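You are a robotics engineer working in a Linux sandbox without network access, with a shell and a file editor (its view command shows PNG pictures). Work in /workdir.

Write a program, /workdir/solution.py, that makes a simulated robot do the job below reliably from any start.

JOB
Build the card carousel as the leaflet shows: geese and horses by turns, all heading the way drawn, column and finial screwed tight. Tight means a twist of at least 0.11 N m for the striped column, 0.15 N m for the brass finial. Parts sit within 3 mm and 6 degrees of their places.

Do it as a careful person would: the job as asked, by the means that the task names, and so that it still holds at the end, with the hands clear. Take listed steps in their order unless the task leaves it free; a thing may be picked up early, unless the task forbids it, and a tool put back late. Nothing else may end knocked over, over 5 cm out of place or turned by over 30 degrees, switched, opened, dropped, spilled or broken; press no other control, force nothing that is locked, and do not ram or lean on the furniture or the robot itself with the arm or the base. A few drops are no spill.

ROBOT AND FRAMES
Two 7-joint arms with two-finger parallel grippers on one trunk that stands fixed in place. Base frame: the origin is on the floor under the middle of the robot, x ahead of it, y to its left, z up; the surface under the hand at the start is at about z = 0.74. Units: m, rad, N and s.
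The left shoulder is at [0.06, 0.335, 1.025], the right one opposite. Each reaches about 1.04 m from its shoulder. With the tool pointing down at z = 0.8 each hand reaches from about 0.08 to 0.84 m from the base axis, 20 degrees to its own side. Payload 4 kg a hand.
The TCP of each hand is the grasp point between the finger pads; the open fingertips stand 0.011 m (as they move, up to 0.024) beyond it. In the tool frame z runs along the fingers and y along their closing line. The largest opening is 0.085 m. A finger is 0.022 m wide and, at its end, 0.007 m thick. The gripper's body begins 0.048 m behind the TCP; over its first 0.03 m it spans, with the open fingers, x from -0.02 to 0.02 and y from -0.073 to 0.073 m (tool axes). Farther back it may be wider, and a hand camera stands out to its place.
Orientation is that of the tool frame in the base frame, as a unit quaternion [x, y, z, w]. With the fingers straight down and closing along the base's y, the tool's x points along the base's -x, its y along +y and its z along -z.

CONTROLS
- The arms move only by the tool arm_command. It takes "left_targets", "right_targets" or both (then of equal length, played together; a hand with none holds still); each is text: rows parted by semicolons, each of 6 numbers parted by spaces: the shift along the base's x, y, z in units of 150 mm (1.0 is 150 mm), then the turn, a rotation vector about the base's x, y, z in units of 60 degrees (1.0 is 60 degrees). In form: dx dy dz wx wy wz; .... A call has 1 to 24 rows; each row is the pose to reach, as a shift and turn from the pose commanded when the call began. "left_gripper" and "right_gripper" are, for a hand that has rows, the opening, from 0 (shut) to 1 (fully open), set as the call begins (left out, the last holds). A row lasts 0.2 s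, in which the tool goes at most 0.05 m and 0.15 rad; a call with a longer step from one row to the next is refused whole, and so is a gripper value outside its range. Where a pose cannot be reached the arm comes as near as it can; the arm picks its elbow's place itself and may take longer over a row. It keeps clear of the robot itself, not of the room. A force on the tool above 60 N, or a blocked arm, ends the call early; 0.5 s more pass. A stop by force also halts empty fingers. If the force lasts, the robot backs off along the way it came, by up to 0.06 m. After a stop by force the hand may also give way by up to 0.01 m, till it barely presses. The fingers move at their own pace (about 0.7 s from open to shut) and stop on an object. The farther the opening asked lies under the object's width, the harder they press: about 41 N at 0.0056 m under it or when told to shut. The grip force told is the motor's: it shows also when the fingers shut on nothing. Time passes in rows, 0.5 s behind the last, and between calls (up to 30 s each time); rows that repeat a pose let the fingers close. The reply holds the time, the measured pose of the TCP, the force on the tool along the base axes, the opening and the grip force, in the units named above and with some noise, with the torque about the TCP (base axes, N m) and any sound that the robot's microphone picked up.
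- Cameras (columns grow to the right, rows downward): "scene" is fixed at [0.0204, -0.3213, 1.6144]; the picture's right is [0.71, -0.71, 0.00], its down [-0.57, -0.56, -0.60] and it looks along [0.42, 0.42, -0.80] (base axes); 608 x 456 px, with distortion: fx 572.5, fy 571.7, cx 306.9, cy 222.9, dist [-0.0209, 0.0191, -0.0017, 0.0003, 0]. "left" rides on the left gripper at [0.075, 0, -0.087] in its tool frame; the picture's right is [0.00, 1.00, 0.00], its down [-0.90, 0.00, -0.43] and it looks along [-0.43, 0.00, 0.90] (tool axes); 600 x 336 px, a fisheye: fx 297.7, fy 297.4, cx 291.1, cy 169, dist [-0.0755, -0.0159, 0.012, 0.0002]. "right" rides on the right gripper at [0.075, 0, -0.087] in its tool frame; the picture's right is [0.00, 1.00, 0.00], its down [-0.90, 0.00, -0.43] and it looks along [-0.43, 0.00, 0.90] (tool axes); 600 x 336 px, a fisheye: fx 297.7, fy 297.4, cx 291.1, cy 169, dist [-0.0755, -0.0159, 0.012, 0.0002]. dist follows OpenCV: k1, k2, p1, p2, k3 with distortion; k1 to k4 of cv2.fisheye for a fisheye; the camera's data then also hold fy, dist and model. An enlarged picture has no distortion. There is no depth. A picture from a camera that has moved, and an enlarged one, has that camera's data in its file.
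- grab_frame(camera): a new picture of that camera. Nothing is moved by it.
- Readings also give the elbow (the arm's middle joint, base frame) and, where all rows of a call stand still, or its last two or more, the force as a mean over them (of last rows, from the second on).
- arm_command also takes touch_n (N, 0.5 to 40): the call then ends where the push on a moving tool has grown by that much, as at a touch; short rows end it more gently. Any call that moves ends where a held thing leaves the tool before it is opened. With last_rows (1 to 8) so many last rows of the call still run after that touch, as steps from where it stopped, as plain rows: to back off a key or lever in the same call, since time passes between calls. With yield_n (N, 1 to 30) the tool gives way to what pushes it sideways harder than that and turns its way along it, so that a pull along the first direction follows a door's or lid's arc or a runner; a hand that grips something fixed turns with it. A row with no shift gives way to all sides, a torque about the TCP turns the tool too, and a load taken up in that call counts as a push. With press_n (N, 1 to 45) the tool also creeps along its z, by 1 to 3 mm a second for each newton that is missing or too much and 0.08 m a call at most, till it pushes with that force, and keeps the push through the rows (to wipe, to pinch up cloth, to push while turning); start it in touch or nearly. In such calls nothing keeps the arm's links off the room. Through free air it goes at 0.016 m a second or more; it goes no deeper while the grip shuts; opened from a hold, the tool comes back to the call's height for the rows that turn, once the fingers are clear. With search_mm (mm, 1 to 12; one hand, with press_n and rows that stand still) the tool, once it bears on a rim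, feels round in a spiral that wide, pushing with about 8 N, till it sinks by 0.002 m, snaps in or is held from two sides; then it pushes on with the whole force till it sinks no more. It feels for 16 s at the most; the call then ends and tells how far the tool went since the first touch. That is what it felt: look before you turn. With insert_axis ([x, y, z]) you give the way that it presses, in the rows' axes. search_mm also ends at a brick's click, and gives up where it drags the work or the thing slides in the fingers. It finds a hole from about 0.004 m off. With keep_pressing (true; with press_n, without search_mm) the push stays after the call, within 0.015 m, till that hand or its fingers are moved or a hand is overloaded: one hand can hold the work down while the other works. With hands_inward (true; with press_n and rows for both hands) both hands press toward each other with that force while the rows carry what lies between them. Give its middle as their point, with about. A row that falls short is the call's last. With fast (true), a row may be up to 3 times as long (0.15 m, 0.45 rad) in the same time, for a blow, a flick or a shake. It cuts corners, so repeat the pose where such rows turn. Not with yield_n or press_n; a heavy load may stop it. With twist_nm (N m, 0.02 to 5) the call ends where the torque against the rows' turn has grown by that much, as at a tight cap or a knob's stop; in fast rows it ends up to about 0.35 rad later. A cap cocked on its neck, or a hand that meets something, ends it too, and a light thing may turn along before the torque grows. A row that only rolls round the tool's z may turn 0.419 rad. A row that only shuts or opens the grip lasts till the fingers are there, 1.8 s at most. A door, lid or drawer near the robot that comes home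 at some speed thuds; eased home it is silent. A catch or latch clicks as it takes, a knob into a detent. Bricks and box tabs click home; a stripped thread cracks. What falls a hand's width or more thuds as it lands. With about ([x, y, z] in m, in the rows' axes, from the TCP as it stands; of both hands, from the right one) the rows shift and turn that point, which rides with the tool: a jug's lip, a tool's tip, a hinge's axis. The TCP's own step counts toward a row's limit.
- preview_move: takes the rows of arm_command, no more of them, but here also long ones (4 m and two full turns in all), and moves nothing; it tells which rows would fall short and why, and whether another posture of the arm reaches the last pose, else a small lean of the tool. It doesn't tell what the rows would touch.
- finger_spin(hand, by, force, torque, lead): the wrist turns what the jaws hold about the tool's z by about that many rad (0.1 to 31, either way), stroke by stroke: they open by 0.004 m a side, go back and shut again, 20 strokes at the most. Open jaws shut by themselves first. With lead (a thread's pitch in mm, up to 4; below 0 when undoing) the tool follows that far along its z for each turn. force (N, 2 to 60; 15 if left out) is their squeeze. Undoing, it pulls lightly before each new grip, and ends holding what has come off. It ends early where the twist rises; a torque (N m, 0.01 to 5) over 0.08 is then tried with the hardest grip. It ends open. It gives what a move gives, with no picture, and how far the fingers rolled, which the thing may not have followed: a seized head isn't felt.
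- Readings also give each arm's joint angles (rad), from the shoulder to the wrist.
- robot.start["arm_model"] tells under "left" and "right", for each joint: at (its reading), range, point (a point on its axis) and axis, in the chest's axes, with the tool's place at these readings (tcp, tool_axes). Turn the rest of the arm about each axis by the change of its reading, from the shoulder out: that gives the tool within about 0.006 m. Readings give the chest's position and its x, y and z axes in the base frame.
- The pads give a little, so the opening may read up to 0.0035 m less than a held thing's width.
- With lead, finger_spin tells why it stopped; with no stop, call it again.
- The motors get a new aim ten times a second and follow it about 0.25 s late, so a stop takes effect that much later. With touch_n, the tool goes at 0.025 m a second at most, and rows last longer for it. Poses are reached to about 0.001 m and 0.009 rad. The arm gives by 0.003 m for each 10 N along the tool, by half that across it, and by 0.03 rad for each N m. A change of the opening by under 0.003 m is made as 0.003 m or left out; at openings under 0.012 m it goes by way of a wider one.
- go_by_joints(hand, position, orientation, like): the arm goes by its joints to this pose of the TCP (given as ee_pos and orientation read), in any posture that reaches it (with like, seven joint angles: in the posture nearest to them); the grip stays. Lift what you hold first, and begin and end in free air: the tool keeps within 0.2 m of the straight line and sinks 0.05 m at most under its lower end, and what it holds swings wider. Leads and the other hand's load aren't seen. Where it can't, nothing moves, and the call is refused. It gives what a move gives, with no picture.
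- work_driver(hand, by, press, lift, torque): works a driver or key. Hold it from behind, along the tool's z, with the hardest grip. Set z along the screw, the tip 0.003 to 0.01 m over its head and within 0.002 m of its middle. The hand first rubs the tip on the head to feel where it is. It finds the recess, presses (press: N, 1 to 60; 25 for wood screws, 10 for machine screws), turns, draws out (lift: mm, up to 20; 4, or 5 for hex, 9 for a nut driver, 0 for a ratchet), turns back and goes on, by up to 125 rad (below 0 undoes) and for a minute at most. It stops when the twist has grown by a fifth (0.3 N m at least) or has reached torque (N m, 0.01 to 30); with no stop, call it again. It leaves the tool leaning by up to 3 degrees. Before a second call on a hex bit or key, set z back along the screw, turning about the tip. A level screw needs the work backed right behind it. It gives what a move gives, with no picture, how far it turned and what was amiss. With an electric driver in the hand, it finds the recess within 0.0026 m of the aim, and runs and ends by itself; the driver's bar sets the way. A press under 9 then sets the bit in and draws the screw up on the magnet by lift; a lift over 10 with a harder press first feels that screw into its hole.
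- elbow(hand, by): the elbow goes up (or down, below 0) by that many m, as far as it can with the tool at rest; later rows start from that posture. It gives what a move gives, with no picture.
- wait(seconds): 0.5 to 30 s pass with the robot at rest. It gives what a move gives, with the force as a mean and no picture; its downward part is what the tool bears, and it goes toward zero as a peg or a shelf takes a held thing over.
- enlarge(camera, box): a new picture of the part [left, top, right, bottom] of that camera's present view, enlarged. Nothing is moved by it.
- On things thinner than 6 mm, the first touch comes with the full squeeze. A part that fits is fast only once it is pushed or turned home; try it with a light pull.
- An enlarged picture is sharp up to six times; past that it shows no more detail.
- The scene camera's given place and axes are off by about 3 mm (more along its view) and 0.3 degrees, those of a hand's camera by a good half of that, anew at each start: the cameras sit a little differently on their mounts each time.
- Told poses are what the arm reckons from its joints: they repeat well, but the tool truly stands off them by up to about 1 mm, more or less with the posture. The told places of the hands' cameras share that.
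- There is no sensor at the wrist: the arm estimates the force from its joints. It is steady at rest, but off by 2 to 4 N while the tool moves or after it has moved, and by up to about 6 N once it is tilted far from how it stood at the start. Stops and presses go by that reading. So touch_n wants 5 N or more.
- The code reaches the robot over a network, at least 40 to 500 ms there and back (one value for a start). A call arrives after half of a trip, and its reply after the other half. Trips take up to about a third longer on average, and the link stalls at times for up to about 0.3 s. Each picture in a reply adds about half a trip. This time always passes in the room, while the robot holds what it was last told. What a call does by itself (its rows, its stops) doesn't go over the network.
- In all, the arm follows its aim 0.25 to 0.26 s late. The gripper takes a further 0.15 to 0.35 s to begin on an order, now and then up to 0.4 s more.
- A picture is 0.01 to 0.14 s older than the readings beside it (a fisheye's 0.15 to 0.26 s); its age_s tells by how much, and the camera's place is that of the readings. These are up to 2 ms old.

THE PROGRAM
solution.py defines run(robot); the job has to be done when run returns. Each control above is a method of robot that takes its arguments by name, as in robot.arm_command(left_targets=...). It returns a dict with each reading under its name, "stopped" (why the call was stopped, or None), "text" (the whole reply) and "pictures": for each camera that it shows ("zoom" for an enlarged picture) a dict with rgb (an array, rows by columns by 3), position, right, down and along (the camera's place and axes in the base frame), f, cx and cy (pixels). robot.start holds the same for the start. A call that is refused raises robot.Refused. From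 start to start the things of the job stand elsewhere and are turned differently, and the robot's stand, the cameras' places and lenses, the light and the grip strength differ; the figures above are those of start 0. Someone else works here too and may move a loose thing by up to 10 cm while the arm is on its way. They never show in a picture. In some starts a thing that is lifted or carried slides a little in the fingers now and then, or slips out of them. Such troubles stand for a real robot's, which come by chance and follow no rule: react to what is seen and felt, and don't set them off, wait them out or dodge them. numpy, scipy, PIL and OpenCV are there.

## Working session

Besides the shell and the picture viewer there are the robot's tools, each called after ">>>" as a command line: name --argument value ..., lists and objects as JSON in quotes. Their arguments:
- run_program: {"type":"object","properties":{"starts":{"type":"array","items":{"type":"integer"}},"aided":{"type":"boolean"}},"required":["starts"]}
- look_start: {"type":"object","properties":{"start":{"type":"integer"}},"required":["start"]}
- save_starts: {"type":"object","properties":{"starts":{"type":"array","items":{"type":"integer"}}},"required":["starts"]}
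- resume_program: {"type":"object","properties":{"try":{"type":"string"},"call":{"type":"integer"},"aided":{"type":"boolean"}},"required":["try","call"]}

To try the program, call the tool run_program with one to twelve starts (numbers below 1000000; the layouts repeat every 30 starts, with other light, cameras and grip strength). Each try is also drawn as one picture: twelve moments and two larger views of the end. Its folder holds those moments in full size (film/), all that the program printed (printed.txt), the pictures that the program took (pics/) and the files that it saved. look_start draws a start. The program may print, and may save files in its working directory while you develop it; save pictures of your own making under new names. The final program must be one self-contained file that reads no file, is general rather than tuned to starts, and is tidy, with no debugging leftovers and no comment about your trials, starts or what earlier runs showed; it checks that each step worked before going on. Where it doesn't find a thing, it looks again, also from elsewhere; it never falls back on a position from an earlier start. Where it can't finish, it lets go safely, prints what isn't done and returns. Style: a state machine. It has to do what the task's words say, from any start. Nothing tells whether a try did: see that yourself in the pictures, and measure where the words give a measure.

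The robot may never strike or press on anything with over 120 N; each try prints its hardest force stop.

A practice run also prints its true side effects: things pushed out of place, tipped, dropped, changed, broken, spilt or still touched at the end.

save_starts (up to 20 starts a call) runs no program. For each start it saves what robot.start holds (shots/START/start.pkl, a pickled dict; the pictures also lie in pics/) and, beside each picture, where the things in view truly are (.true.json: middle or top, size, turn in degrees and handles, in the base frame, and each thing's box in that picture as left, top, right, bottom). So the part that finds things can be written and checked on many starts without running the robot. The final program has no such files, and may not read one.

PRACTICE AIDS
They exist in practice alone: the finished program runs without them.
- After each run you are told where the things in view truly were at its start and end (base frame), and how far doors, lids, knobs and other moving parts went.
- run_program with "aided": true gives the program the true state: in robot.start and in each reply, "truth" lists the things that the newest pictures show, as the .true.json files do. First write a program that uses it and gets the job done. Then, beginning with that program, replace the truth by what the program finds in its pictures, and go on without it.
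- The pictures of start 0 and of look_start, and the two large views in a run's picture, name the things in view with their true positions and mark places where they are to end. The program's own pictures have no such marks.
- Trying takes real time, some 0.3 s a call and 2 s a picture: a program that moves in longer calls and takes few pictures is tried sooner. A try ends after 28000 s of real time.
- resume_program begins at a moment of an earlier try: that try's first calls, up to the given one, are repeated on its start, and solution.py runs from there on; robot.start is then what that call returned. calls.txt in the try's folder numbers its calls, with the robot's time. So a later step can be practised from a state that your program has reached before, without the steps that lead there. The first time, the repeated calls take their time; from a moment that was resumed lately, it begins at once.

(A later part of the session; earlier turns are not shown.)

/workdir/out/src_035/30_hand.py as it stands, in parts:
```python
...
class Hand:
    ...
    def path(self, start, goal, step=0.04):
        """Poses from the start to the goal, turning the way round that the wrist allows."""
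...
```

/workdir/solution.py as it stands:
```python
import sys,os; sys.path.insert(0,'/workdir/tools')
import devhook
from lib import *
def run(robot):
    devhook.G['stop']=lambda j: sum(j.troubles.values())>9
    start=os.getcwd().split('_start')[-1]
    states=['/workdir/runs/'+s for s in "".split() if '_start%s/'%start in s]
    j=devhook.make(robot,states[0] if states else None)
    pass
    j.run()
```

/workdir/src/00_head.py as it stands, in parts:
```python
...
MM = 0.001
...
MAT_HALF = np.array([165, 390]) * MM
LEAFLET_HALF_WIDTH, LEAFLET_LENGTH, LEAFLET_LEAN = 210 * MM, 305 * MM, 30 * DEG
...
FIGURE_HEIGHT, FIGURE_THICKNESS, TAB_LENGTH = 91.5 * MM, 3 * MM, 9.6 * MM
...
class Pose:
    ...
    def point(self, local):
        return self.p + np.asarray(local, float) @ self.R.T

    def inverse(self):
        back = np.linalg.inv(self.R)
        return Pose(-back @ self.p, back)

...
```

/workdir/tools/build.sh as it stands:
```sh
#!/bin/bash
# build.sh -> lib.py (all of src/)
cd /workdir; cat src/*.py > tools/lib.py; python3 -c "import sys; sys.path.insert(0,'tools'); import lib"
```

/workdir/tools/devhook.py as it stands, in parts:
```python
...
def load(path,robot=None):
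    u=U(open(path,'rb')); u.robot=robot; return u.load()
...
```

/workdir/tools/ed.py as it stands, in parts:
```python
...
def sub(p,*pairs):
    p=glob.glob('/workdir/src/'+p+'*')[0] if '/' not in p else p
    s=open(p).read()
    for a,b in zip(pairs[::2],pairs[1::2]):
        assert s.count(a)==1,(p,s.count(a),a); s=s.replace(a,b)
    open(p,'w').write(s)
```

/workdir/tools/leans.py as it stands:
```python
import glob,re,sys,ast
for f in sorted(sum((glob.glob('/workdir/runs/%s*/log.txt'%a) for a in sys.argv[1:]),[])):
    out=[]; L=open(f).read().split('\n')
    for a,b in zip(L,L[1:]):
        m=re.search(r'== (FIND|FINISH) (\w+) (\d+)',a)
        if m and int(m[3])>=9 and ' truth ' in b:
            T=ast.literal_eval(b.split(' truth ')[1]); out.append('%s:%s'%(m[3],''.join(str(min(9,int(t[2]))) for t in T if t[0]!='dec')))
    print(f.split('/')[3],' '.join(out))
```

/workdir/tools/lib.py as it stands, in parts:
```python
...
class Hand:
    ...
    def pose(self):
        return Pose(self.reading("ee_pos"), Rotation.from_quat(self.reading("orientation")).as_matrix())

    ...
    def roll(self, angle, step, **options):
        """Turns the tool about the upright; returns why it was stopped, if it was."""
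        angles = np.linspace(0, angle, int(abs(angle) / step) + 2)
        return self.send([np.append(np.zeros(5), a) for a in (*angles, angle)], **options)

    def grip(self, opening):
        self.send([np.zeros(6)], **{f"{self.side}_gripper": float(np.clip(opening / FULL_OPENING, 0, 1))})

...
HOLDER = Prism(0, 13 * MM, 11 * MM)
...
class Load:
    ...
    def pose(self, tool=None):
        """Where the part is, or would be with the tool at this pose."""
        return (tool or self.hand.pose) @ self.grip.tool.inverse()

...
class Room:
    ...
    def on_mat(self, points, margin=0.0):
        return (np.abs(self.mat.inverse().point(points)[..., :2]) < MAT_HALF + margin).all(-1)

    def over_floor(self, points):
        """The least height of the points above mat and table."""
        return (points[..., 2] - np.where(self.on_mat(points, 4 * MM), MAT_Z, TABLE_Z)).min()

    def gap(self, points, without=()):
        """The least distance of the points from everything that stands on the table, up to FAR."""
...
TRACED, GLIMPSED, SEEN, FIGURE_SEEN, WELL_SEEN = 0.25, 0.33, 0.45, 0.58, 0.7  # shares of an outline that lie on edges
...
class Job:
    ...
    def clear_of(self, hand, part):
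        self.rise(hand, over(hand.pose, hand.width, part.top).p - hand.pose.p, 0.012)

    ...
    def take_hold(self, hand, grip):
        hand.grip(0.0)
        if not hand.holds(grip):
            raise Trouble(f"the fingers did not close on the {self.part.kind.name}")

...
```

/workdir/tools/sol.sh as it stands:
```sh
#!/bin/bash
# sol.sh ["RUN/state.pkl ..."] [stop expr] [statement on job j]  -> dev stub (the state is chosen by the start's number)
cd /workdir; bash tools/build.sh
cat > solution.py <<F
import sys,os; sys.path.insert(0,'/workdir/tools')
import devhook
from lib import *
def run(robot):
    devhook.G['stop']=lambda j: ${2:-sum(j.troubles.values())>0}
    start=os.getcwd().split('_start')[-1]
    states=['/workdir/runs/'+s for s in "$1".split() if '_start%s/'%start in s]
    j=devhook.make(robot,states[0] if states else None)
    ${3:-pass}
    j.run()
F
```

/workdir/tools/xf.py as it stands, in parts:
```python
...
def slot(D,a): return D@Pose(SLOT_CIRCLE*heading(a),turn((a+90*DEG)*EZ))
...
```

View /workdir/runs/082_start124/f195_flag_fit_freely.jpg

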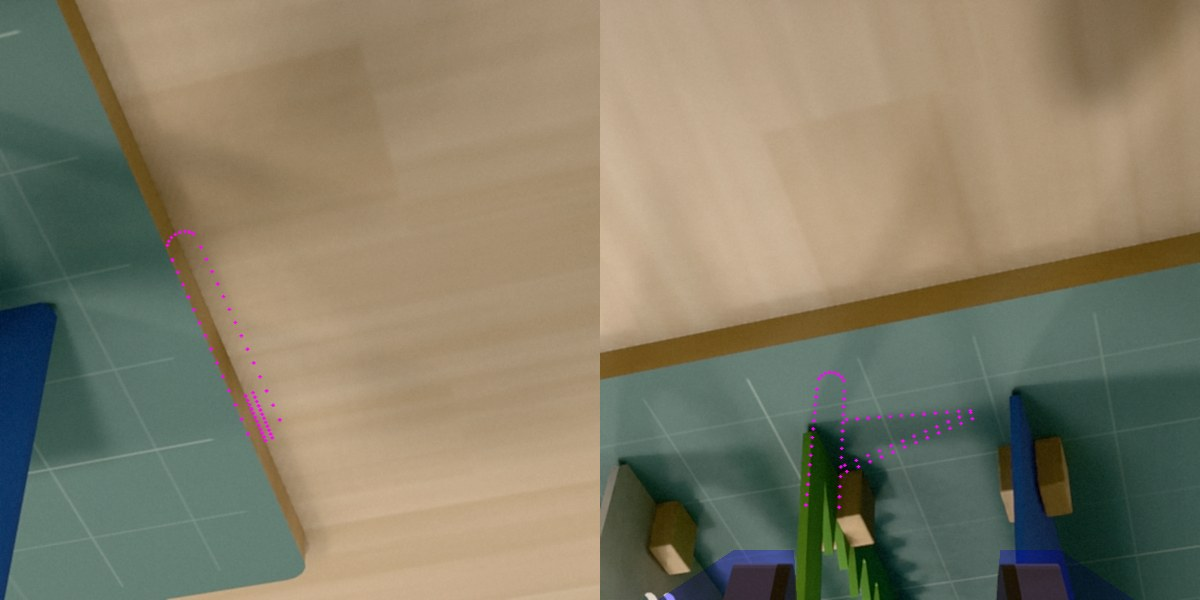

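```bash
cd /workdir && cat src/35_room.py; grep "   mat \|TROUBLE" runs/082_start124/log.txt | cut -c1-600
```

```text
# ---------------------------------------------------------------- the room

def on_sheet(*places):
    """Points of the leaflet, from millimetres to the right of its middle and up from its foot."""
    return np.array([(up * np.sin(LEAFLET_LEAN), -right, up * np.cos(LEAFLET_LEAN)) for right, up in places]) * MM


def sectors(first):
    """Points in every other sector of the striped disc that the leaflet shows."""
    return on_sheet(*[(127 + 24 * np.cos(a), 50 + 24 * np.sin(a)) for a in degrees(first, 360, 60)])


def mat_border(margin):
    """Points along the mat's long sides and along its ends, outside it by the margin."""
    x, y = MAT_HALF + margin
    return (np.concatenate([line((s * x, -y, 0), (s * x, y, 0), 10)[:, 0] for s in (-1, 1)]),
            np.concatenate([line((-x, s * y, 0), (x, s * y, 0), 6)[:, 0] for s in (-1, 1)]))


MAT_PATCHES = ([Patch("green", points, 0.9) for points in mat_border(-6 * MM)]
               + [Patch("green", points, wanted=False) for points in mat_border(6 * MM)])
LEAFLET_PATCHES = [Patch("red", sectors(15), 0.8), Patch("white wood", sectors(45), 0.8),
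                   Patch("red pink", on_sheet((-24, 59), (51, 152)), 0.6),
                   Patch("yellow green", on_sheet((-24, 30), (-151, 115), (-50, 115), (51, 115)), 0.7),
                   Patch("white wood", on_sheet(*[(right, up) for right in (-195, -108, 30, 190) for up in (16, 90)]))]
LEAFLET = Prism(0, LEAFLET_LENGTH, half=(30 * MM, LEAFLET_HALF_WIDTH), x=30 * MM)
SHEET = Pose(R=turn(LEAFLET_LEAN * EY))
HOLDER = Prism(0, 13 * MM, 11 * MM)
BESIDE_THE_MAT = [(Pose(side * (MAT_HALF[1] + 0.37) * EY), Prism(0, 0.12, half=(0.4, 0.3))) for side in (-1, 1)]
FAR = 50 * MM
LOW_FLOORS = ((MAT_Z + TABLE_Z) / 2, MAT_Z + 8 * MM)  # under a part that has fallen, flat or propped
HIGH_FLOORS = {BASE: BASE_TOP, DECK: DECK_TOP + 2 * MM, CANOPY: CANOPY_TOP - 26 * MM}  # the same on the carousel


@dataclass(eq=False)
class Part:
    kind: Kind
    pose: Pose = None      # None while it has not been seen
    mounted: bool = False  # put into its seat
    turned: float = 0.0    # down its thread
    tight: bool = False
    checked: bool = False  # seen to sit in its seat

    @property
    def middle(self):
        return self.pose.point(self.kind.middle)

    @property
    def top(self):
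        return self.pose.point(self.kind.surface)[:, 2].max()

    @property
    def lying(self):
        return self.pose.toppled

    @property
    def sunk(self):
        """How far it has gone down its thread."""
        return self.kind.thread * np.clip(self.turned / self.kind.home, 0, 1)

    def turn_by(self, angle):
        self.turned += angle
        self.pose = Pose(at_height(self.pose.p, self.kind.seat + self.kind.thread - self.sunk), self.pose.R)


@dataclass
class Load:
    """A part in a hand."""
    hand: Hand
    part: Part
    grip: Grip
    source: Pose       # where it was taken from
    goal: Pose = None  # where it is being put

    @property
    def taken_lying(self):
        return self.source.toppled

    @property
    def slim(self):
        """Whether the hand's camera sees a bare pole or edge, which tells little of how far away it is."""
        return self.part.kind is FLAG or self.part.kind in FIGURES and abs(self.grip.tool.R[1, 1]) > 0.7

    def pose(self, tool=None):
        """Where the part is, or would be with the tool at this pose."""
        return (tool or self.hand.pose) @ self.grip.tool.inverse()

    def place_at(self, pose, tool=None):
        """Notes that the part is at this pose."""
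        self.grip = replace(self.grip, tool=pose.inverse() @ (tool or self.hand.pose))


class Room:
    """Where everything is thought to be."""

    def __init__(self):
        self.parts = [Part(BASE, mounted=True, checked=True)] + [Part(kind) for kind in STEPS]
        self.mat = self.leaflet = None
        self.carousel = Pose()  # on its axis at z = 0, turned as the deck is
        self.holders = []
        self.load = None
        self.leads = []      # further poses at which the survey may have seen the sought part
        self.left_at = None  # where that part has left the hand
        self.blanks = []     # points at which it was not found
        self.bumps = []      # poses that a hand could not get down to

    def mounted(self, *kinds):
        return [part for part in self.parts if part.mounted and (part.kind in kinds or not kinds)]

    def loose(self, kind):
        return [part for part in self.parts if part.kind is kind and not part.mounted]

    def to_do(self):
        """The kinds of the parts that are not yet in their places, in the leaflet's order."""
        return [part.kind for part in self.parts if not part.checked]

    def in_the_way(self, part):
        """Whether the part, in its seat, keeps the hands from a figure that is not in its place."""
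        return part.kind in (CANOPY, FINIAL) and any(kind in FIGURES for kind in self.to_do())

    def load_of(self, hand):
        return self.load if self.load and self.load.hand is hand else None

    def add_to_carousel(self, part, pose):
        part.pose, part.mounted = pose, True
        if part.kind is DECK:
            self.carousel = Pose(self.carousel.p, pose.R)

    def move_carousel(self, pose):
        for part in self.mounted():
            part.pose = pose @ self.carousel.inverse() @ (part.pose or Pose(part.kind.seat * EZ))
        self.carousel = pose

    def on_mat(self, points, margin=0.0):
        return (np.abs(self.mat.inverse().point(points)[..., :2]) < MAT_HALF + margin).all(-1)

    def over_floor(self, points):
        """The least height of the points above mat and table."""
        return (points[..., 2] - np.where(self.on_mat(points, 4 * MM), MAT_Z, TABLE_Z)).min()

    def gap(self, points, without=()):
        """The least distance of the points from everything that stands on the table, up to FAR."""
        if self.mat is None:
            return FAR
        points = points[points[:, 2] < TABLE_Z + LEAFLET_LENGTH + FAR]
        low, high = points.min(0, initial=np.inf) - FAR, points.max(0, initial=-np.inf) + FAR
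        solids = [(self.leaflet @ SHEET, LEAFLET)] + [(self.mat @ pose, solid) for pose, solid in BESIDE_THE_MAT]
        solids += [(holder, HOLDER) for holder in self.holders if HOLDER_TOP > low[2]]
        for part in self.standing_about():
            if part not in without and (np.maximum(low - part.middle, part.middle - high) < part.kind.size).all():
                solids += [(part.pose, solid) for solid in part.kind.solids]
        return min(solid.distance((points - pose.p) @ pose.R).min(initial=FAR) for pose, solid in solids)

    def standing_about(self):
        """The parts that have been seen and are not in a hand."""
        return [part for part in self.parts if part.pose and not (self.load and self.load.part is part)]

    def read(self, survey, sought):
        """Takes from a survey where the mat, the leaflet, the carousel and the loose parts are.

        The larger parts are placed first. The sought part, if there is one, may also have fallen.
        """
        if self.mat is None:
            self.read_furniture(survey)
        self.read_carousel(survey)
        loose = [part for part in self.parts if not part.mounted and not (self.load and self.load.part is part)]
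        for part in loose:
            part.pose = None
        for kind in sorted({part.kind for part in loose}, key=lambda kind: (-kind.size, kind.name)):
            lying = kind.fallen(8 * DEG, LOW_FLOORS[:1]) if kind is COLUMN else []
            spotted = self.spot(survey, kind, kind.patches, kind.standing(10 * DEG) + lying, self.on_table)
            for part in loose:
                if part.kind is kind and part is not sought and spotted:
                    part.pose = spotted.pop(0)[1]
            if sought in loose and sought.kind is kind:
                self.leads = self.leads_for(survey, kind, spotted)
                sought.pose = self.leads.pop(0) if self.leads else None
        if not self.holders:
            self.holders = [Pose(at_height(part.pose.p, MAT_Z)) for part in self.parts
                            if part.pose and part.kind in (WASHER, GOOSE, HORSE, FLAG)]

    def spot(self, survey, kind, patches, attitudes, region):
        """Where a loose part may be, as (merit, pose), best first; a place that a bulky part takes up counts less."""
        bulky = [(part.pose, solid) for part in self.standing_about() if not part.kind.foot
                 for solid in part.kind.solids]

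        def vacancy(pose):
            points = pose.point(kind.surface)
            taken = np.any([solid.distance((points - at.p) @ at.R) < MM for at, solid in bulky], axis=0)
            return max(1 - 3 * taken.mean(), 0.1)

        found = survey.search(patches, attitudes, region, 30) if attitudes else []
        return sorted([(merit * vacancy(pose), pose) for merit, pose in found if merit > 0.03], key=lambda f: -f[0])

    def leads_for(self, survey, kind, standing):
        """The poses at which to look for the sought part, the likeliest first."""
        def weighed(merit, pose):
            middle = pose.point(kind.middle)
            off = level_distance(middle, self.left_at.point(kind.middle)) if self.left_at else 0.0
            tried = sum(np.linalg.norm(middle - blank) < 15 * MM for blank in self.blanks)
            tried += 2 * sum(np.linalg.norm(middle - other.middle) < 20 * MM for other in self.mounted(*FIGURES))
            return merit * (0.15 + np.exp(-(off / 0.13) ** 2)) * 0.4 ** tried, pose

        def best(found, count):
            return sorted([weighed(*lead) for lead in found], key=lambda lead: -lead[0])[:count]

        found, high_floors = best(standing, 3), [HIGH_FLOORS[part.kind] for part in self.mounted(*HIGH_FLOORS)]
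        for ways in kind.falls:
            fallen = [lead for floors, region in ((LOW_FLOORS, self.on_table), (high_floors, self.on_carousel))
                      for lead in self.spot(survey, kind, kind.lying_patches.get(ways, kind.patches),
                                            kind.fallen((4 if kind.foot else 10) * DEG, floors, ways), region)]
            found += [(merit * (1.0 if self.left_at else 0.25), pose) for merit, pose in best(fallen, 4)]
        leads = [pose for _, pose in sorted(found, key=lambda lead: -lead[0])]
        if not self.left_at or not self.on_carousel(self.left_at.p):
            return leads
        if self.left_at.p[2] < kind.mouth:
            return [self.left_at] + leads
        return leads[:2] + [Pose(at_height(self.left_at.p, high_floors[-1]), self.left_at.R)] + leads[2:]

    def read_furniture(self, survey):
        (mat_merit, mat), = survey.search(MAT_PATCHES, [Pose(MAT_Z * EZ).spun(a) for a in degrees(-12, 13, 1)])
        (merit, leaflet), = survey.search(LEAFLET_PATCHES, [Pose(TABLE_Z * EZ).spun(a) for a in degrees(-20, 21, 1)])
        if min(mat_merit, merit) < 0.05:
            raise Trouble("the mat or the leaflet is not in sight")
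        self.mat, self.leaflet = mat, leaflet

    def fit_leaflet_behind(self, part):
        """Puts the leaflet back as far as a well measured part seems to reach into it."""
        x, y, _ = (self.leaflet @ SHEET).inverse().point(part.pose.point(part.kind.surface)).T
        depth = x[np.abs(y) < LEAFLET_HALF_WIDTH - 20 * MM].max(initial=0.0)
        self.leaflet = self.leaflet @ Pose(min(depth / np.cos(LEAFLET_LEAN), 8 * MM) * EX)

    def read_carousel(self, survey):
        widest = self.widest()
        (merit, axis), = survey.search(widest.patches, [Pose(widest.seat * EZ)], lambda p: self.on_mat(p, -20 * MM))
        if merit < 0.05:
            raise Trouble("the carousel is not in sight")
        self.move_carousel(Pose(at_height(axis.p, 0), self.carousel.R))

    def on_table(self, points):
        """How well a loose part may be at these points: on or near the mat, and before the leaflet."""
        on_plan, on_mat = self.leaflet.inverse().point(points), self.mat.inverse().point(points)
        return (((on_plan[..., 0] < 0) | (np.abs(on_plan[..., 1]) > LEAFLET_HALF_WIDTH))
                * self.on_mat(points, np.array([0.2, 0.06])) * np.where(on_mat[..., 0] > -MAT_HALF[0] - 0.02, 1.0, 0.3))

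    def on_carousel(self, points):
        return np.linalg.norm((points - self.carousel.p)[..., :2], axis=-1) < BASE_RADIUS + 20 * MM

    def widest(self):
        """The kind of the uppermost disc of the carousel."""
        return self.mounted(BASE, DECK, CANOPY)[-1].kind

    def carousel_shape(self):
        """The outlines of what is seen of the carousel from above, in the frame of its uppermost disc."""
        widest, last = self.widest(), [part.kind for part in self.mounted() if part.kind not in FIGURES][-1]
        shapes = [raised(disc_shape if kind is DECK else kind.shape, kind.seat - widest.seat)
                  for kind in dict.fromkeys([widest, last])]
        if widest is DECK:
            taken = self.riders()
            shapes += [moved(lower_pole_shape if k in taken else slot_shape, seat) for k, seat in enumerate(SEATS)]
        return joined(*shapes)

    def riders(self):
        """The kinds of the mounted figures, by the numbers of their seats."""
        return {round(bearing(self.carousel.inverse().point(part.pose.p)) / DECK.period) % len(SEATS): part.kind
                for part in self.mounted(*FIGURES)}

    def seats(self, kind):
        """The places in the carousel for the next part of this kind, each with a cost."""
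        if kind not in FIGURES:
            on_axis_at = Pose(at_height(self.carousel.p, kind.seat))
            return [(0.5 * abs(a) if kind is FLAG else 0.0, on_axis_at.spun(self.mat.yaw - np.pi / 2 + a))
                    for a in degrees(-180, 180, 15)]
        taken = self.riders()
        return [(0.0, self.carousel.shifted(DECK.seat * EZ) @ seat) for k, seat in enumerate(SEATS)
                if k not in taken and all((other is kind) == ((k - j) % 2 == 0) for j, other in taken.items())]

    def places(self, kind, any_slot):
        """The seats for a part; a figure may, if so told, first be stood in any free slot and either way round."""
        slots = [(1.0, self.carousel.shifted(DECK.seat * EZ) @ seat.spun(flip)) for k, seat in enumerate(SEATS)
                 for flip in (0, np.pi) if kind in FIGURES and any_slot and k not in self.riders()]
        return self.seats(kind) + slots

    def is_seat(self, kind, pose):
        return any(level_distance(pose.p, seat.p) < 5 * MM and turn_between(pose, seat) < 10 * DEG
                   for _, seat in self.seats(kind))

    def free_spots(self, part, room):
        """Points on the mat with this much room round them: near the carousel first, unless the part is in the way."""
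        apart = 0.3 if self.in_the_way(part) else 0.0
        floor = [ring(5 * MM, radius, 16) for radius in np.linspace(0, room - 20 * MM, 4)]
        around = np.concatenate(floor + [rings(12, (80, 55), (125, 55))])
        spots = sorted(self.mat.point(grid(30 * MM, 0.12 * EX, 0.33 * EY)),
                       key=lambda spot: abs(level_distance(spot, self.carousel.p) - apart))
        return [spot for spot in spots if self.gap(spot + around, [part]) > 20 * MM]
[20 38s]    mat [ 409. -117.  749.] 1 leaflet [ 637. -113.  740.] 0 base [ 463. -115.  780.]; washer [297.  15. 759.]; deck [325. 133. 762.]; column [603.  47. 758.]; goose [ 525. -349.  801.]; goose [ 525. -421.  801.]; goose [ 439. -269.  801.]; horse [ 521. -271.  801.]; horse [ 439. -345.  801.]; horse [ 441. -425.  801.]; canopy [485. 149. 773.]; finial [ 389. -225.  762.]; flag [ 333. -361.  778.]
[46 92s]    mat [ 407. -117.  749.] 1 leaflet [ 635. -113.  740.] 1 base [ 463. -115.  780.]; washer [297.  15. 759.]; deck [325. 133. 762.]; column [601.  47. 758.]; goose [ 523. -347.  801.]; goose [ 525. -421.  801.]; goose [ 439. -269.  801.]; horse [ 521. -271.  801.]; horse [ 449. -347.  801.]; horse [ 443. -423.  801.]; canopy [483. 151. 773.]; finial [ 389. -225.  762.]; flag [ 333. -361.  778.]
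[59 121s] !! TROUBLE the carousel is not where it was seen
[77 165s]    mat [ 407. -117.  749.] 1 leaflet [ 635. -113.  740.] 1 base [453. -23. 780.]; washer [295.  15. 759.]; deck [325. 135. 762.]; column [601.  47. 758.]; goose [ 521. -339.  801.]; goose [ 523. -417.  801.]; goose [ 437. -265.  801.]; horse [ 515. -271.  801.]; horse [ 435. -341.  801.]; horse [ 437. -415.  801.]; canopy [485. 149. 773.]; finial [ 389. -231.  762.]; flag [ 659. -543.  778.]
[725 1907s] !! TROUBLE no hand can get at the flag
[746 1944s]    mat [ 407. -117.  749.] 1 leaflet [ 635. -113.  740.] 1 base [453. -25. 780.]; flag [ 331. -363.  778.]
```

```bash
cd /workdir && cat src/15_survey.py; ls tools; cat tools/sv.py
```

```text
# ---------------------------------------------------------------- the survey

WORK_AREA = ((0.13, 0.97), (-0.60, 0.56))
CELL = 2 * MM
PLAIN_TINTS = [(0.07, -0.02), (0.16, -0.165), (-0.35, -0.05)]  # of paper, table and base


def above(value, limit, softness=0.05):
    return np.clip(0.5 + (value - limit) / (2 * softness), 0, 1)


def tints(rgb):
    """Lightness, and red and blue against green, all as logarithms."""
    logs = np.log(rgb + 5)
    return logs.mean(-1), logs[..., 0] - logs[..., 1], logs[..., 2] - logs[..., 1]


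def colour_cast(views):
    """A camera's colour cast: the shift that lays the tints of paper, table and base on ones that it often sees."""
    rgb = np.concatenate([v.rgb[(unhidden(v) > 0) & (np.abs(v.rgb.max(2) - 165) < 85)] for v in views])
    bins = np.arange(-1.005, 1, 0.01)
    often = np.log1p(cv2.GaussianBlur(np.histogram2d(*tints(rgb)[1:], [bins, bins])[0], (0, 0), 1))
    casts = grid(0.01, 0.2 * EX, 0.2 * EY)[:, :2]
    return casts[sum(often[tuple(np.digitize(casts + tint, bins).T - 1)] for tint in PLAIN_TINTS).argmax()]


def unhidden(view):
    """1 where a whole picture shows the room, 0 at the open fingers and the dark border."""
    down, across = np.indices(view.rgb.shape[:2]) - view.middle[::-1, None, None]
    fingers = (down > 0.1 * view.f) & (np.abs(across) > 0.27 * view.f)
    return (~fingers & (np.hypot(across, down) < 0.9 * view.f)).astype(np.float32)


def colour_layers(view, cast):
    """For each colour of the kit, how far each pixel shows it."""
    light, red, blue = tints(view.rgb)
    red, blue = red - cast[0], blue - cast[1]
    lit, glaring = above(view.rgb.max(2), 30, 10) * unhidden(view), above(view.rgb[..., 1], 235, 12)
    green = above(-red, 0.12) * above(-blue, -0.1) * above(blue, -0.25) * lit
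    mat_light = np.median(light[green > 0.5]) if (green > 0.5).any() else 0.0
    layers = {
        "green": green,
        "mint": green * above(light - mat_light - 2.5 * (red + 0.23), 0.38, 0.12),
        "blue": above(blue, 0.12) * above(blue - red, 0.2),
        "red": above(red, 0.42, 0.1) * above(blue, -0.02),
        "pink": above(red, 0.16) * above(blue, -0.08),
        "white": above(-np.abs(red), -0.14) * above(-np.abs(blue), -0.13),
        "wood": above(red, 0.02) * above(-blue, 0.1),
        "yellow": above(red, -0.02) * above(-blue, 0.2 - 0.1 * glaring) * above(-blue - red, 0.02),
        "gold": above(red, -0.02) * above(-blue, 0.4, 0.12) * above(-blue - red, 0.15),
    }
    return {"any": unhidden(view), **{name: (layer * lit).astype(np.float32) for name, layer in layers.items()}}


def any_of(layers, colours):
    return np.minimum(sum(layers[colour] for colour in colours.split()), 1)


class Patch:
    """Points of a part, of which at least a share show one of some colours (or, if not wanted, none of them)."""

    def __init__(self, colours, points, share=1.0, wanted=True):
        self.colours, self.points = colours, np.atleast_2d(points)
        self.share, self.wanted = share, wanted

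    def merit(self, share):
        """From the share of its points that show the colours."""
        return 0.02 + 0.98 * np.minimum((share if self.wanted else 1 - share) / self.share, 1)


class Survey:
    """Whole pictures from several places, laid together over the work area at any height."""

    def __init__(self, views, casts):
        self.views = views
        self.layers = [colour_layers(view, cast) for view, cast in zip(views, casts)]
        self.coarse = [np.arange(low, high, 4 * CELL) for low, high in WORK_AREA]
        self.size = tuple(4 * len(axis) for axis in self.coarse)
        self.corner = np.array([low for low, _ in WORK_AREA]) - 1.5 * CELL
        self.maps = {}

    def level(self, colours, z):
        """A map over x and y of how far these colours are seen at a height."""
        step = int(round((z - MAT_Z) / (4 * MM)))
        if (colours, step) not in self.maps:
            x, y = np.meshgrid(*self.coarse, indexing="ij")
            plane = np.stack([x, y, np.full_like(x, MAT_Z + step * 4 * MM)], -1)
            shown, seen = np.zeros((2,) + self.size, np.float32)
            for view, layers in zip(self.views, self.layers):
                at = cv2.resize(view.project(plane).astype(np.float32), self.size[::-1])
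                shown += cv2.remap(any_of(layers, colours), at, None, cv2.INTER_LINEAR)
                seen += cv2.remap(layers["any"], at, None, cv2.INTER_LINEAR)
            self.maps[colours, step] = (255 * shown / np.maximum(seen, 1)).astype(np.uint8)
        return self.maps[colours, step]

    def match(self, patches, pose):
        """A map of how well the patches fit, for every shift of the pose in x and y."""
        total = np.ones(self.size, np.float32)
        for patch in patches:
            shown, seen = np.zeros((2,) + self.size, np.uint16)
            for point in pose.point(patch.points):
                offsets = np.round(point[:2] / CELL).astype(int)
                to = tuple(slice(max(-k, 0), n - max(k, 0)) for k, n in zip(offsets, self.size))
                source = tuple(slice(max(k, 0), n - max(-k, 0)) for k, n in zip(offsets, self.size))
                shown[to] += self.level(patch.colours, point[2])[source]
                seen[to] += self.level("any", point[2])[source]
            total *= patch.merit(shown / np.maximum(seen, np.float32(0.6 * 255 * len(patch.points))))
        return total

    def search(self, patches, attitudes, likelihood=None, count=1, apart=30 * MM):
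        """The best places of a part as (merit, pose), best first.

        attitudes are poses over the origin; likelihood tells of points how well the part may be there.
        """
        best, which = np.zeros(self.size, np.float32), np.zeros(self.size, int)
        for k, attitude in enumerate(attitudes):
            merit = cv2.GaussianBlur(self.match(patches, attitude), (0, 0), 0.7)
            which[merit > best] = k
            best = np.maximum(best, merit)
        places = np.dstack([*(np.indices(self.size) * CELL + self.corner[:, None, None]), np.zeros(self.size)])
        if likelihood:
            best *= likelihood(places)
        found = []
        for _ in range(count):
            cell = np.unravel_index(best.argmax(), self.size)
            found.append((best[cell], attitudes[which[cell]].shifted(places[cell])))
            cv2.circle(best, (int(cell[1]), int(cell[0])), int(apart / CELL), 0, -1)
        return found
__pycache__
br.sh
build.sh
cases.py
cramp.py
depth.py
dev.py
devhook.py
drops.py
dry.py
ed.py
edge.py
edge2.py
endcheck.py
exp_jolt.py
fall.py
first.py
fit0.py
handfit.py
jolt.py
jolt2.py
leads.py
leads2.py
leans.py
lg.sh
lib.py
mont.py
off.py
offjob.py
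raw.py
rebuild.py
refit.py
scr.py
seats.py
seats2.py
sol.sh
sq.py
st.sh
sv.py
sv2.py
t1.py
t2.py
t_flag.py
tab.py
tsv.py
tune.py
unused.py
warp.py
x95.py
x95b.py
xe.py
xf.py
xj.py
xm.py
xm2.py
xm3.py
xp.py
xs.py
zs.py
# load saved survey views
from raw import *
import pickle
def views(path):
    out=[]
    for side,raw,d in pickle.load(open(glob.glob('/workdir/runs/'+path)[0],'rb')):
        v=View.__new__(View); v.__dict__.update(d); v.raw=raw; v.rgb=raw.astype(np.float32); out.append((side,v))
    return out
def survey(path):
    V=views(path); casts={s:colour_cast([v for t,v in V if t==s]) for s in dict(V)}
    return Survey([v for _,v in V],[casts[s] for s,_ in V])
def crop(v,p,r,size=300,img=None):
    u=v.project(p); h=r*v.f/np.linalg.norm(p-v.eye); a=np.linspace(-h,h,size); x,y=np.meshgrid(u[0]+a,u[1]+a)
    return np.nan_to_num(v.sample(np.stack([x,y],-1),img)).astype(np.float32)
def sets():
    for f in sorted(glob.glob('/workdir/runs/01[56]_*/survey.pkl')):
        yield int(f[-13:-11]),[(o['side'],View(o['pic'],np.zeros(6))) for o in pickle.load(open(f,'rb'))]
    for f in sorted(glob.glob('/workdir/runs/03[34]_*/views1.pkl')):
        try: yield int(f.split('start')[1].split('/')[0]),views(f[14:])
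        except EOFError: pass
def mk(V):
    casts={s:colour_cast([v for t,v in V if t==s]) for s in dict(V)}
    return Survey([v for _,v in V],[casts[s] for s,_ in V])
```

```bash
cd /workdir && grep -n "MAT_HALF =" src/00_head.py; cat tools/ed.py; python - <<'E'
import sys; sys.path.insert(0,'tools')
from ed import sub
sub('50_job','''        """Pinches a figure that leans in its slot, which draws it upright."""''','''        """Closes the fingers loosely round a figure that leans in its slot, which sets it upright."""''',
'''        """Pinches one of these figures upright and leads it round by the angle; returns whether one was in reach."""''',
'''        """Leads one of these figures round by the angle and leaves it upright; returns whether one was in reach."""''',
'''            self.take_hold(hand, grip)
            if angle:
                hand.roll(angle, 0.04, about''','''            if angle:
                self.take_hold(hand, grip)
                hand.roll(angle, 0.04, about''',
'''            hand.grip(grip.opening)
            self.clear_of(hand, figure)
''','''            self.release(hand, figure, grip)
''',
'''    def let_go(self):
        load, self.room.load = self.room.load, None
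        load.hand.grip(load.grip.opening)
        self.clear_of(load.hand, load.part)
''','''    def release(self, hand, part, grip):
        """Opens the fingers and leaves; a figure first comes to rest loosely between them, or it tips in its slot."""
        if grip.width == FIGURE_THICKNESS and not part.lying:
            hand.grip(FIGURE_THICKNESS + 1.6 * MM)
        hand.grip(grip.opening)
        self.clear_of(hand, part)

    def let_go(self):
        load, self.room.load = self.room.load, None
        self.release(load.hand, load.part, load.grip)
''')
sub('35_room','''        on_plan, on_mat = self.leaflet.inverse().point(points), self.mat.inverse().point(points)
        return (((on_plan[..., 0] < 0) | (np.abs(on_plan[..., 1]) > LEAFLET_HALF_WIDTH))
                * self.on_mat(points, np.array([0.2, 0.06])) * np.where(on_mat[..., 0] > -MAT_HALF[0] - 0.02, 1.0, 0.3))
''','''        on_plan, on_mat = self.leaflet.inverse().point(points), self.mat.inverse().point(points)
        likely = (on_mat[..., 0] > -MAT_HALF[0] - 0.02) & (np.abs(on_mat[..., 1]) < MAT_HALF[1] + 0.02)
        return (((on_plan[..., 0] < 0) | (np.abs(on_plan[..., 1]) > LEAFLET_HALF_WIDTH))
                * self.on_mat(points, np.array([0.2, 0.06])) * np.where(likely, 1.0, 0.3))

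    def in_the_air(self, part, pose):
        """Whether nothing would bear a part at this pose."""
        points = pose.point(part.kind.surface)
        return self.over_floor(points) > HOLDER.high + 4 * MM and self.gap(points, [part]) > 10 * MM
''')
sub('45_eyes','''        if is_another or support < (max(FIGURE_SEEN, *rivals) if rivals else SEEN):''','''        if is_another or self.room.in_the_air(part, pose) or support < (max(FIGURE_SEEN, *rivals) if rivals else SEEN):''')
E
awk 'length>120' src/*.py; bash tools/sol.sh "" "sum(j.troubles.values())>9"; python tools/unused.py | tail -5; cat tools/dry.py | head -40
```

```text
28:MAT_HALF = np.array([165, 390]) * MM
import glob
def sub(p,*pairs):
    p=glob.glob('/workdir/src/'+p+'*')[0] if '/' not in p else p
    s=open(p).read()
    for a,b in zip(pairs[::2],pairs[1::2]):
        assert s.count(a)==1,(p,s.count(a),a); s=s.replace(a,b)
    open(p,'w').write(s)
unused ['_', '__getitem__', '__init__', '__matmul__', '__post_init__', 'check', 'finish', 'look_over', 'mount', 'pick', 'relay', 'review', 'screw', 'turn_deck', 'unscrew']
undefined ['refusal', 'trouble']
# planner feasibility on the true layouts (previews stubbed)
import sys,time,pickle; sys.path.insert(0,'/workdir/tools')
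from lib import *
from tab import truth
import glob
def leaflets():
    L={}
    for s in range(30):
        for t in truth(s):
            if 'leaflet' in t['name']: L[s]=t
    for f in glob.glob('runs/01[56]_*/survey.pkl'):
        for o in pickle.load(open(f,'rb')):
            for t in o['truth']:
                if 'leaflet' in t['name']: L[int(f[-13:-11])%30]=t
    return L
import os
if not os.path.exists('out/leaflets.pkl'): pickle.dump(leaflets(),open('out/leaflets.pkl','wb'))
LF=pickle.load(open('out/leaflets.pkl','rb'))
class Robot:
    def __init__(s,n): s.start=pickle.load(open(f'shots/{n}/start.pkl','rb'))
def put(h,pose):
    r=h.link.readings; r[h.side+'_ee_pos']=pose.p; r[h.side+'_orientation']=Rotation.from_matrix(pose.R).as_quat()
    q=list(r[h.side+'_joint angles']); q[6]=h.sense*h.posture(pose)[3]; r[h.side+'_joint angles']=q
WORST=[0]
def follow(h,way,step=0):
    WORST[0]=max(WORST[0],h.strain(way).max()); put(h,way[-1])
Hand.can_follow=lambda *a: True
Hand.follow=follow
def setup(n,flip=0,shift=0*EZ):
    job=Job(Robot(n)); room=job.room; T=truth(n); g=lambda w:[t for t in T if t['name'].split()[-1]==w]
    b=g('base')[0]; yaw=(b['yaw']+90)*DEG
    room.mat=Pose(at_height(b['centre'],MAT_Z)-0.055*heading(yaw)).spun(yaw)
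    l=LF.get(n,dict(centre=np.array(b['centre'])+[0.28,0,0],yaw=-90)); ly=(l['yaw']+90)*DEG
    room.leaflet=Pose(at_height(l['centre'],TABLE_Z)-0.0975*heading(ly)).spun(ly)
    room.move_carousel(Pose(at_height(b['centre'],0)+shift))
    for kind in dict.fromkeys(STEPS):
        for part,t in zip(room.loose(kind),g(kind.name)):
            part.pose=Pose(at_height(t['centre'],kind.rests[0])).spun(t['yaw']*DEG)
            if kind is FLAG: part.pose=part.pose@Pose(-0.0115*EX)
            if kind is COLUMN and t['tilt']>45: part.pose=Pose(t['centre']).spun(t['yaw']*DEG+flip*np.pi)@LAID@Pose(-kind.middle)
```

```bash
cd /workdir && bash tools/sol.sh "" "sum(j.troubles.values())>9 or (j.state is State.FIND and j.step==9)"; sed -i 's/round(level_distance(t\[.centre.\],c)\*1000,1))/round(float(level_distance(t["centre"],c))*1000))/' tools/devhook.py; grep -c 'round(float(level' tools/devhook.py
```

```text
1
```

>>> run_program --starts '[118,119,124,126]' --aided true

```text
start 118: the program ran to its end; ended at 1050 s after 662 calls; force stops 0; side effects: none; picture: runs/083_start118/film.png
truly, at the start (base frame, m): carousel base middle [0.545, 0.009, 0.78], turned -90.0 degrees; plastic washer middle [0.38, 0.144, 0.759], turned -90.0 degrees; carousel deck middle [0.373, 0.3, 0.762], turned -10.0 degrees; carousel goose middle [0.52, -0.146, 0.801], turned -90.0 degrees; carousel horse middle [0.52, -0.221, 0.801], turned -90.0 degrees; carousel goose middle [0.6, -0.296, 0.801], turned -90.0 degrees; carousel horse middle [0.6, -0.146, 0.801], turned -90.0 degrees; carousel goose middle [0.6, -0.221, 0.801], turned -90.0 degrees; carousel horse middle [0.52, -0.296, 0.801], turned -90.0 degrees; striped canopy middle [0.572, 0.274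, 0.773], turned -90.0 degrees; pennant flag middle [0.41, -0.244, 0.777], turned -90.0 degrees; striped column middle [0.74, 0.135, 0.755], turned 176.0 degrees; brass finial middle [0.404, -0.027, 0.762], turned 147.0 degrees; carousel project board middle [0.49, 0.009, 0.751], turned -90.0 degrees
truly, at the end (base frame, m): carousel base middle [0.543, 0.009, 0.78], turned -114.0 degrees; carousel deck middle [0.543, 0.01, 0.786], turned 100.0 degrees; carousel goose middle [0.492, 0.001, 0.824], turned -80.0 degrees; carousel horse middle [0.594, 0.019, 0.824], turned 100.0 degrees; carousel goose middle [0.577, -0.03, 0.824], turned 39.0 degrees; carousel horse middle [0.525, -0.039, 0.824], turned -20.0 degrees; carousel goose middle [0.56, 0.059, 0.824], turned 160.0 degrees; carousel horse middle [0.508, 0.05, 0.824], turned -140.0 degrees; striped canopy middle [0.572, 0.274, 0.773], turned -90.0 degrees; pennant flag middle [0.41, -0.244, 0.777], turned -90.0 degrees; striped column middle [0.543, 0.009, 0.865], turned -126.0 degrees; brass finial middle [0.404, -0.027, 0.762], turned 147.0 degrees; carousel project board middle [0.49, 0.009, 0.751], turned -90.0 degrees; carousel leaflet middle [0.845, 0.084, 0.873], turned -94.0 degrees; tree layer middle [0.626, -0.565, 0.799], turned -90.0 degrees; battery light bar middle [0.579, -0.565, 0.757], turned -90.0 degrees

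start 119: the program ran to its end; ended at 1701 s after 1006 calls; force stops 0; side effects: carousel board is still touched; picture: runs/083_start119/film.png
truly, at the start (base frame, m): carousel base middle [0.447, -0.073, 0.78], turned -88.0 degrees; plastic washer middle [0.277, 0.056, 0.759], turned -88.0 degrees; carousel deck middle [0.303, 0.177, 0.762], turned -88.0 degrees; carousel goose middle [0.427, -0.229, 0.801], turned -88.0 degrees; carousel horse middle [0.429, -0.304, 0.801], turned -88.0 degrees; carousel goose middle [0.512, -0.376, 0.801], turned -88.0 degrees; carousel horse middle [0.507, -0.226, 0.801], turned -88.0 degrees; carousel goose middle [0.509, -0.301, 0.801], turned -88.0 degrees; carousel horse middle [0.432, -0.379, 0.801], turned -88.0 degrees; striped canopy middle [0.477, 0.182, 0.773], turned 91.0 degrees; pennant flag middle [0.32, -0.33, 0.777], turned -88.0 degrees; striped column middle [0.482, 0.063, 0.814], turned -88.0 degrees; brass finial middle [0.365, -0.23, 0.762], turned 119.0 degrees; carousel project board middle [0.392, -0.075, 0.751], turned -88.0 degrees; carousel leaflet middle [0.719, -0.168, 0.873], turned -86.0 degrees
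truly, at the end (base frame, m): carousel base middle [0.448, -0.072, 0.78], turned -96.0 degrees; carousel deck middle [0.448, -0.072, 0.786], turned -12.0 degrees; carousel goose middle [0.401, -0.087, 0.824], turned -72.0 degrees; carousel horse middle [0.429, -0.304, 0.801], turned -88.0 degrees; carousel goose middle [0.486, -0.348, 0.756], turned -73.0 degrees; carousel horse middle [0.507, -0.226, 0.801], turned -88.0 degrees; carousel goose middle [0.459, -0.021, 0.824], turned 167.0 degrees; carousel horse middle [0.432, -0.379, 0.801], turned -88.0 degrees; striped canopy middle [0.477, 0.182, 0.773], turned 91.0 degrees; pennant flag middle [0.32, -0.33, 0.777], turned -88.0 degrees; striped column middle [0.448, -0.072, 0.865], turned 146.0 degrees; brass finial middle [0.365, -0.23, 0.762], turned 119.0 degrees; carousel leaflet middle [0.719, -0.168, 0.873], turned -86.0 degrees; carousel project board middle [0.392, -0.075, 0.751], turned -88.0 degrees; scalloped mount middle [0.574, -0.665, 0.799], turned -90.0 degrees; battery light bar middle [0.479, -0.665, 0.757], turned -90.0 degrees
MOUNT: the right arm did not get through: stopped in row 8 (right hand): the held thing left the tool; the commanded pose is now the measured one
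PICK: the fingers met something on their way down to the goose
PICK: the fingers met something on their way down to the goose
PICK: the fingers did not close on the goose
PICK: the fingers met something on their way down to the goose
PICK: the fingers met something on their way down to the goose
PICK: the fingers met something on their way down to the goose
PICK: the fingers met something on their way down to the goose
PICK: the fingers met something on their way down to the goose
PICK: the fingers met something on their way down to the goose

start 124: the program ran to its end; ended at 1129 s after 725 calls; force stops 0; side effects: none; picture: runs/083_start124/film.png
truly, at the start (base frame, m): carousel base middle [0.461, -0.117, 0.78], turned -89.0 degrees; plastic washer middle [0.294, 0.015, 0.759], turned -89.0 degrees; carousel deck middle [0.322, 0.136, 0.762], turned -89.0 degrees; carousel goose middle [0.439, -0.272, 0.801], turned -89.0 degrees; carousel horse middle [0.441, -0.348, 0.801], turned -89.0 degrees; carousel goose middle [0.522, -0.421, 0.801], turned -89.0 degrees; carousel horse middle [0.519, -0.271, 0.801], turned -89.0 degrees; carousel goose middle [0.521, -0.346, 0.801], turned -89.0 degrees; carousel horse middle [0.442, -0.423, 0.801], turned -89.0 degrees; striped canopy middle [0.484, 0.148, 0.773], turned -89.0 degrees; pennant flag middle [0.331, -0.372, 0.777], turned -89.0 degrees; striped column middle [0.602, 0.048, 0.756], turned 10.0 degrees; brass finial middle [0.387, -0.226, 0.762], turned 82.0 degrees; tree layer middle [0.526, -0.665, 0.799], turned -90.0 degrees; scalloped mount middle [0.573, -0.665, 0.799], turned -90.0 degrees; battery light bar middle [0.479, -0.665, 0.757], turned -90.0 degrees
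truly, at the end (base frame, m): carousel base middle [0.46, -0.112, 0.78], turned 174.0 degrees; carousel deck middle [0.461, -0.112, 0.786], turned 101.0 degrees; carousel goose middle [0.41, -0.122, 0.824], turned -78.0 degrees; carousel horse middle [0.445, -0.161, 0.824], turned -19.0 degrees; carousel goose middle [0.495, -0.151, 0.824], turned 41.0 degrees; carousel horse middle [0.512, -0.102, 0.824], turned 101.0 degrees; carousel goose middle [0.478, -0.063, 0.824], turned 161.0 degrees; carousel horse middle [0.426, -0.073, 0.824], turned -140.0 degrees; striped canopy middle [0.484, 0.149, 0.773], turned -89.0 degrees; pennant flag middle [0.331, -0.372, 0.777], turned -89.0 degrees; striped column middle [0.46, -0.112, 0.865], turned 16.0 degrees; brass finial middle [0.387, -0.226, 0.762], turned 82.0 degrees; carousel project board middle [0.406, -0.118, 0.751], turned -89.0 degrees; carousel leaflet middle [0.731, -0.112, 0.873], turned -89.0 degrees

start 126: the program ran to its end; ended at 1005 s after 702 calls; force stops 0; side effects: none; picture: runs/083_start126/film.png
truly, at the start (base frame, m): carousel base middle [0.466, -0.059, 0.78], turned -91.0 degrees; plastic washer middle [0.303, 0.079, 0.759], turned -91.0 degrees; carousel deck middle [0.31, 0.235, 0.762], turned -55.0 degrees; carousel goose middle [0.438, -0.214, 0.801], turned -91.0 degrees; carousel horse middle [0.436, -0.289, 0.801], turned -91.0 degrees; carousel goose middle [0.515, -0.365, 0.801], turned -91.0 degrees; carousel horse middle [0.518, -0.215, 0.801], turned -91.0 degrees; carousel goose middle [0.516, -0.29, 0.801], turned -91.0 degrees; carousel horse middle [0.435, -0.364, 0.801], turned -91.0 degrees; striped canopy middle [0.51, 0.233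, 0.773], turned 177.0 degrees; pennant flag middle [0.326, -0.309, 0.777], turned -91.0 degrees; striped column middle [0.594, -0.007, 0.757], turned 69.0 degrees; brass finial middle [0.396, -0.218, 0.762], turned 142.0 degrees; carousel leaflet middle [0.73, -0.03, 0.873], turned -86.0 degrees; carousel project board middle [0.411, -0.058, 0.751], turned -91.0 degrees; tree layer middle [0.526, -0.615, 0.799], turned -90.0 degrees
truly, at the end (base frame, m): carousel base middle [0.466, -0.058, 0.78], turned -109.0 degrees; carousel deck middle [0.466, -0.058, 0.786], turned -29.0 degrees; carousel goose middle [0.491, -0.012, 0.824], turned 150.0 degrees; carousel horse middle [0.518, -0.057, 0.824], turned 91.0 degrees; carousel goose middle [0.493, -0.102, 0.824], turned 31.0 degrees; carousel horse middle [0.44, -0.104, 0.824], turned -29.0 degrees; carousel goose middle [0.414, -0.059, 0.824], turned -89.0 degrees; carousel horse middle [0.438, -0.014, 0.824], turned -150.0 degrees; striped canopy middle [0.51, 0.233, 0.773], turned 177.0 degrees; pennant flag middle [0.326, -0.31, 0.777], turned -91.0 degrees; striped column middle [0.466, -0.058, 0.865], turned 105.0 degrees; brass finial middle [0.396, -0.218, 0.762], turned 142.0 degrees; carousel project board middle [0.411, -0.058, 0.751], turned -91.0 degrees; tree layer middle [0.526, -0.615, 0.799], turned -90.0 degrees; carousel leaflet middle [0.73, -0.03, 0.873], turned -86.0 degrees; battery light bar middle [0.479, -0.615, 0.757], turned -90.0 degrees
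```

```bash
cd /workdir && for s in 118 119 124 126; do echo == $s; cut -c1-200 runs/083_start$s/tilts.txt 2>/dev/null | head -20; grep -c "== STRAIGHTEN" runs/083_start$s/log.txt; done; python tools/leans.py 083; grep "gripper': 0.054" runs/083_start118/log.txt | cut -c1-160 | head -4
```

```text
== 118
249 MOUNT goose grip ['right_gripper'] [(-172, 'go', 4, 55)]
263 STRAIGHTEN goose grip ['right_gripper'] [(-172, 'go', 0, 52)]
1
== 119
252 MOUNT goose line_up ['touch_n'] [(-164, 'go', 3, 53)]
266 MOUNT goose shift ['touch_n'] [(-163, 'go', 4, 51), (79, 'go', 0, 52)]
0
== 124
420 MOUNT horse shift ['touch_n'] [(-170, 'go', 0, 52), (-108, 'ho', 0, 51), (-49, 'go', 4, 49), (12, 'ho', 0, 51), (72, 'go', 2, 51), (131, 'ho', 1, 52)]
450 STRAIGHTEN goose grip ['left_gripper'] [(-169, 'go', 0, 52), (-109, 'ho', 0, 52), (-49, 'go', 0, 52), (11, 'ho', 0, 51), (71, 'go', 0, 52), (132, 'ho', 0, 53)]
451 STRAIGHTEN goose grip ['left_gripper'] [(-169, 'go', 0, 52), (-109, 'ho', 0, 52), (-50, 'go', 4, 49), (11, 'ho', 0, 51), (72, 'go', 0, 52), (132, 'ho', 0, 53)]
466 STRAIGHTEN goose grip ['left_gripper'] [(-169, 'go', 0, 52), (-108, 'ho', 0, 51), (-49, 'go', 0, 52), (11, 'ho', 0, 52), (71, 'go', 0, 52), (132, 'ho', 0, 53)]
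3
== 126
284 MOUNT goose grip ['right_gripper'] [(60, 'go', 0, 52), (180, 'go', 4, 55)]
298 STRAIGHTEN goose grip ['right_gripper'] [(60, 'go', 0, 52), (180, 'go', 0, 52)]
299 STRAIGHTEN goose grip ['right_gripper'] [(60, 'go', 0, 52), (180, 'go', 4, 55)]
312 STRAIGHTEN goose grip ['right_gripper'] [(60, 'go', 0, 53), (179, 'go', 0, 52)]
313 STRAIGHTEN goose grip ['right_gripper'] [(60, 'go', 0, 53), (179, 'go', 4, 55)]
326 STRAIGHTEN goose grip ['right_gripper'] [(60, 'go', 0, 53), (179, 'go', 0, 52)]
3
083_start118 9:000002
083_start119 
083_start124 9:000000
083_start126 9:000000
[248 546s]       r {'right_gripper': 0.05411764705882353} p [493.   -1.2 876.6] F [-1.  -2.5 -0.9] Tz 0.06 w 2.8 g 13   
[263 578s]       r {'right_gripper': 0.05411764705882353} p [492.9  -3.6 875.8] F [-1.1 -1.  -0.3] Tz 0.08 w 3.9 g 0   
[299 659s]       r {'right_gripper': 0.05411764705882353} p [558.1  60.4 876.4] F [-0.3 -3.3  3.1] Tz 0.15 w 2.8 g 14   
[336 751s]       r {'right_gripper': 0.05411764705882353} p [575.2 -32.  877. ] F [-1.5 -0.8  0.9] Tz 0.27 w 3.1 g 13   
```

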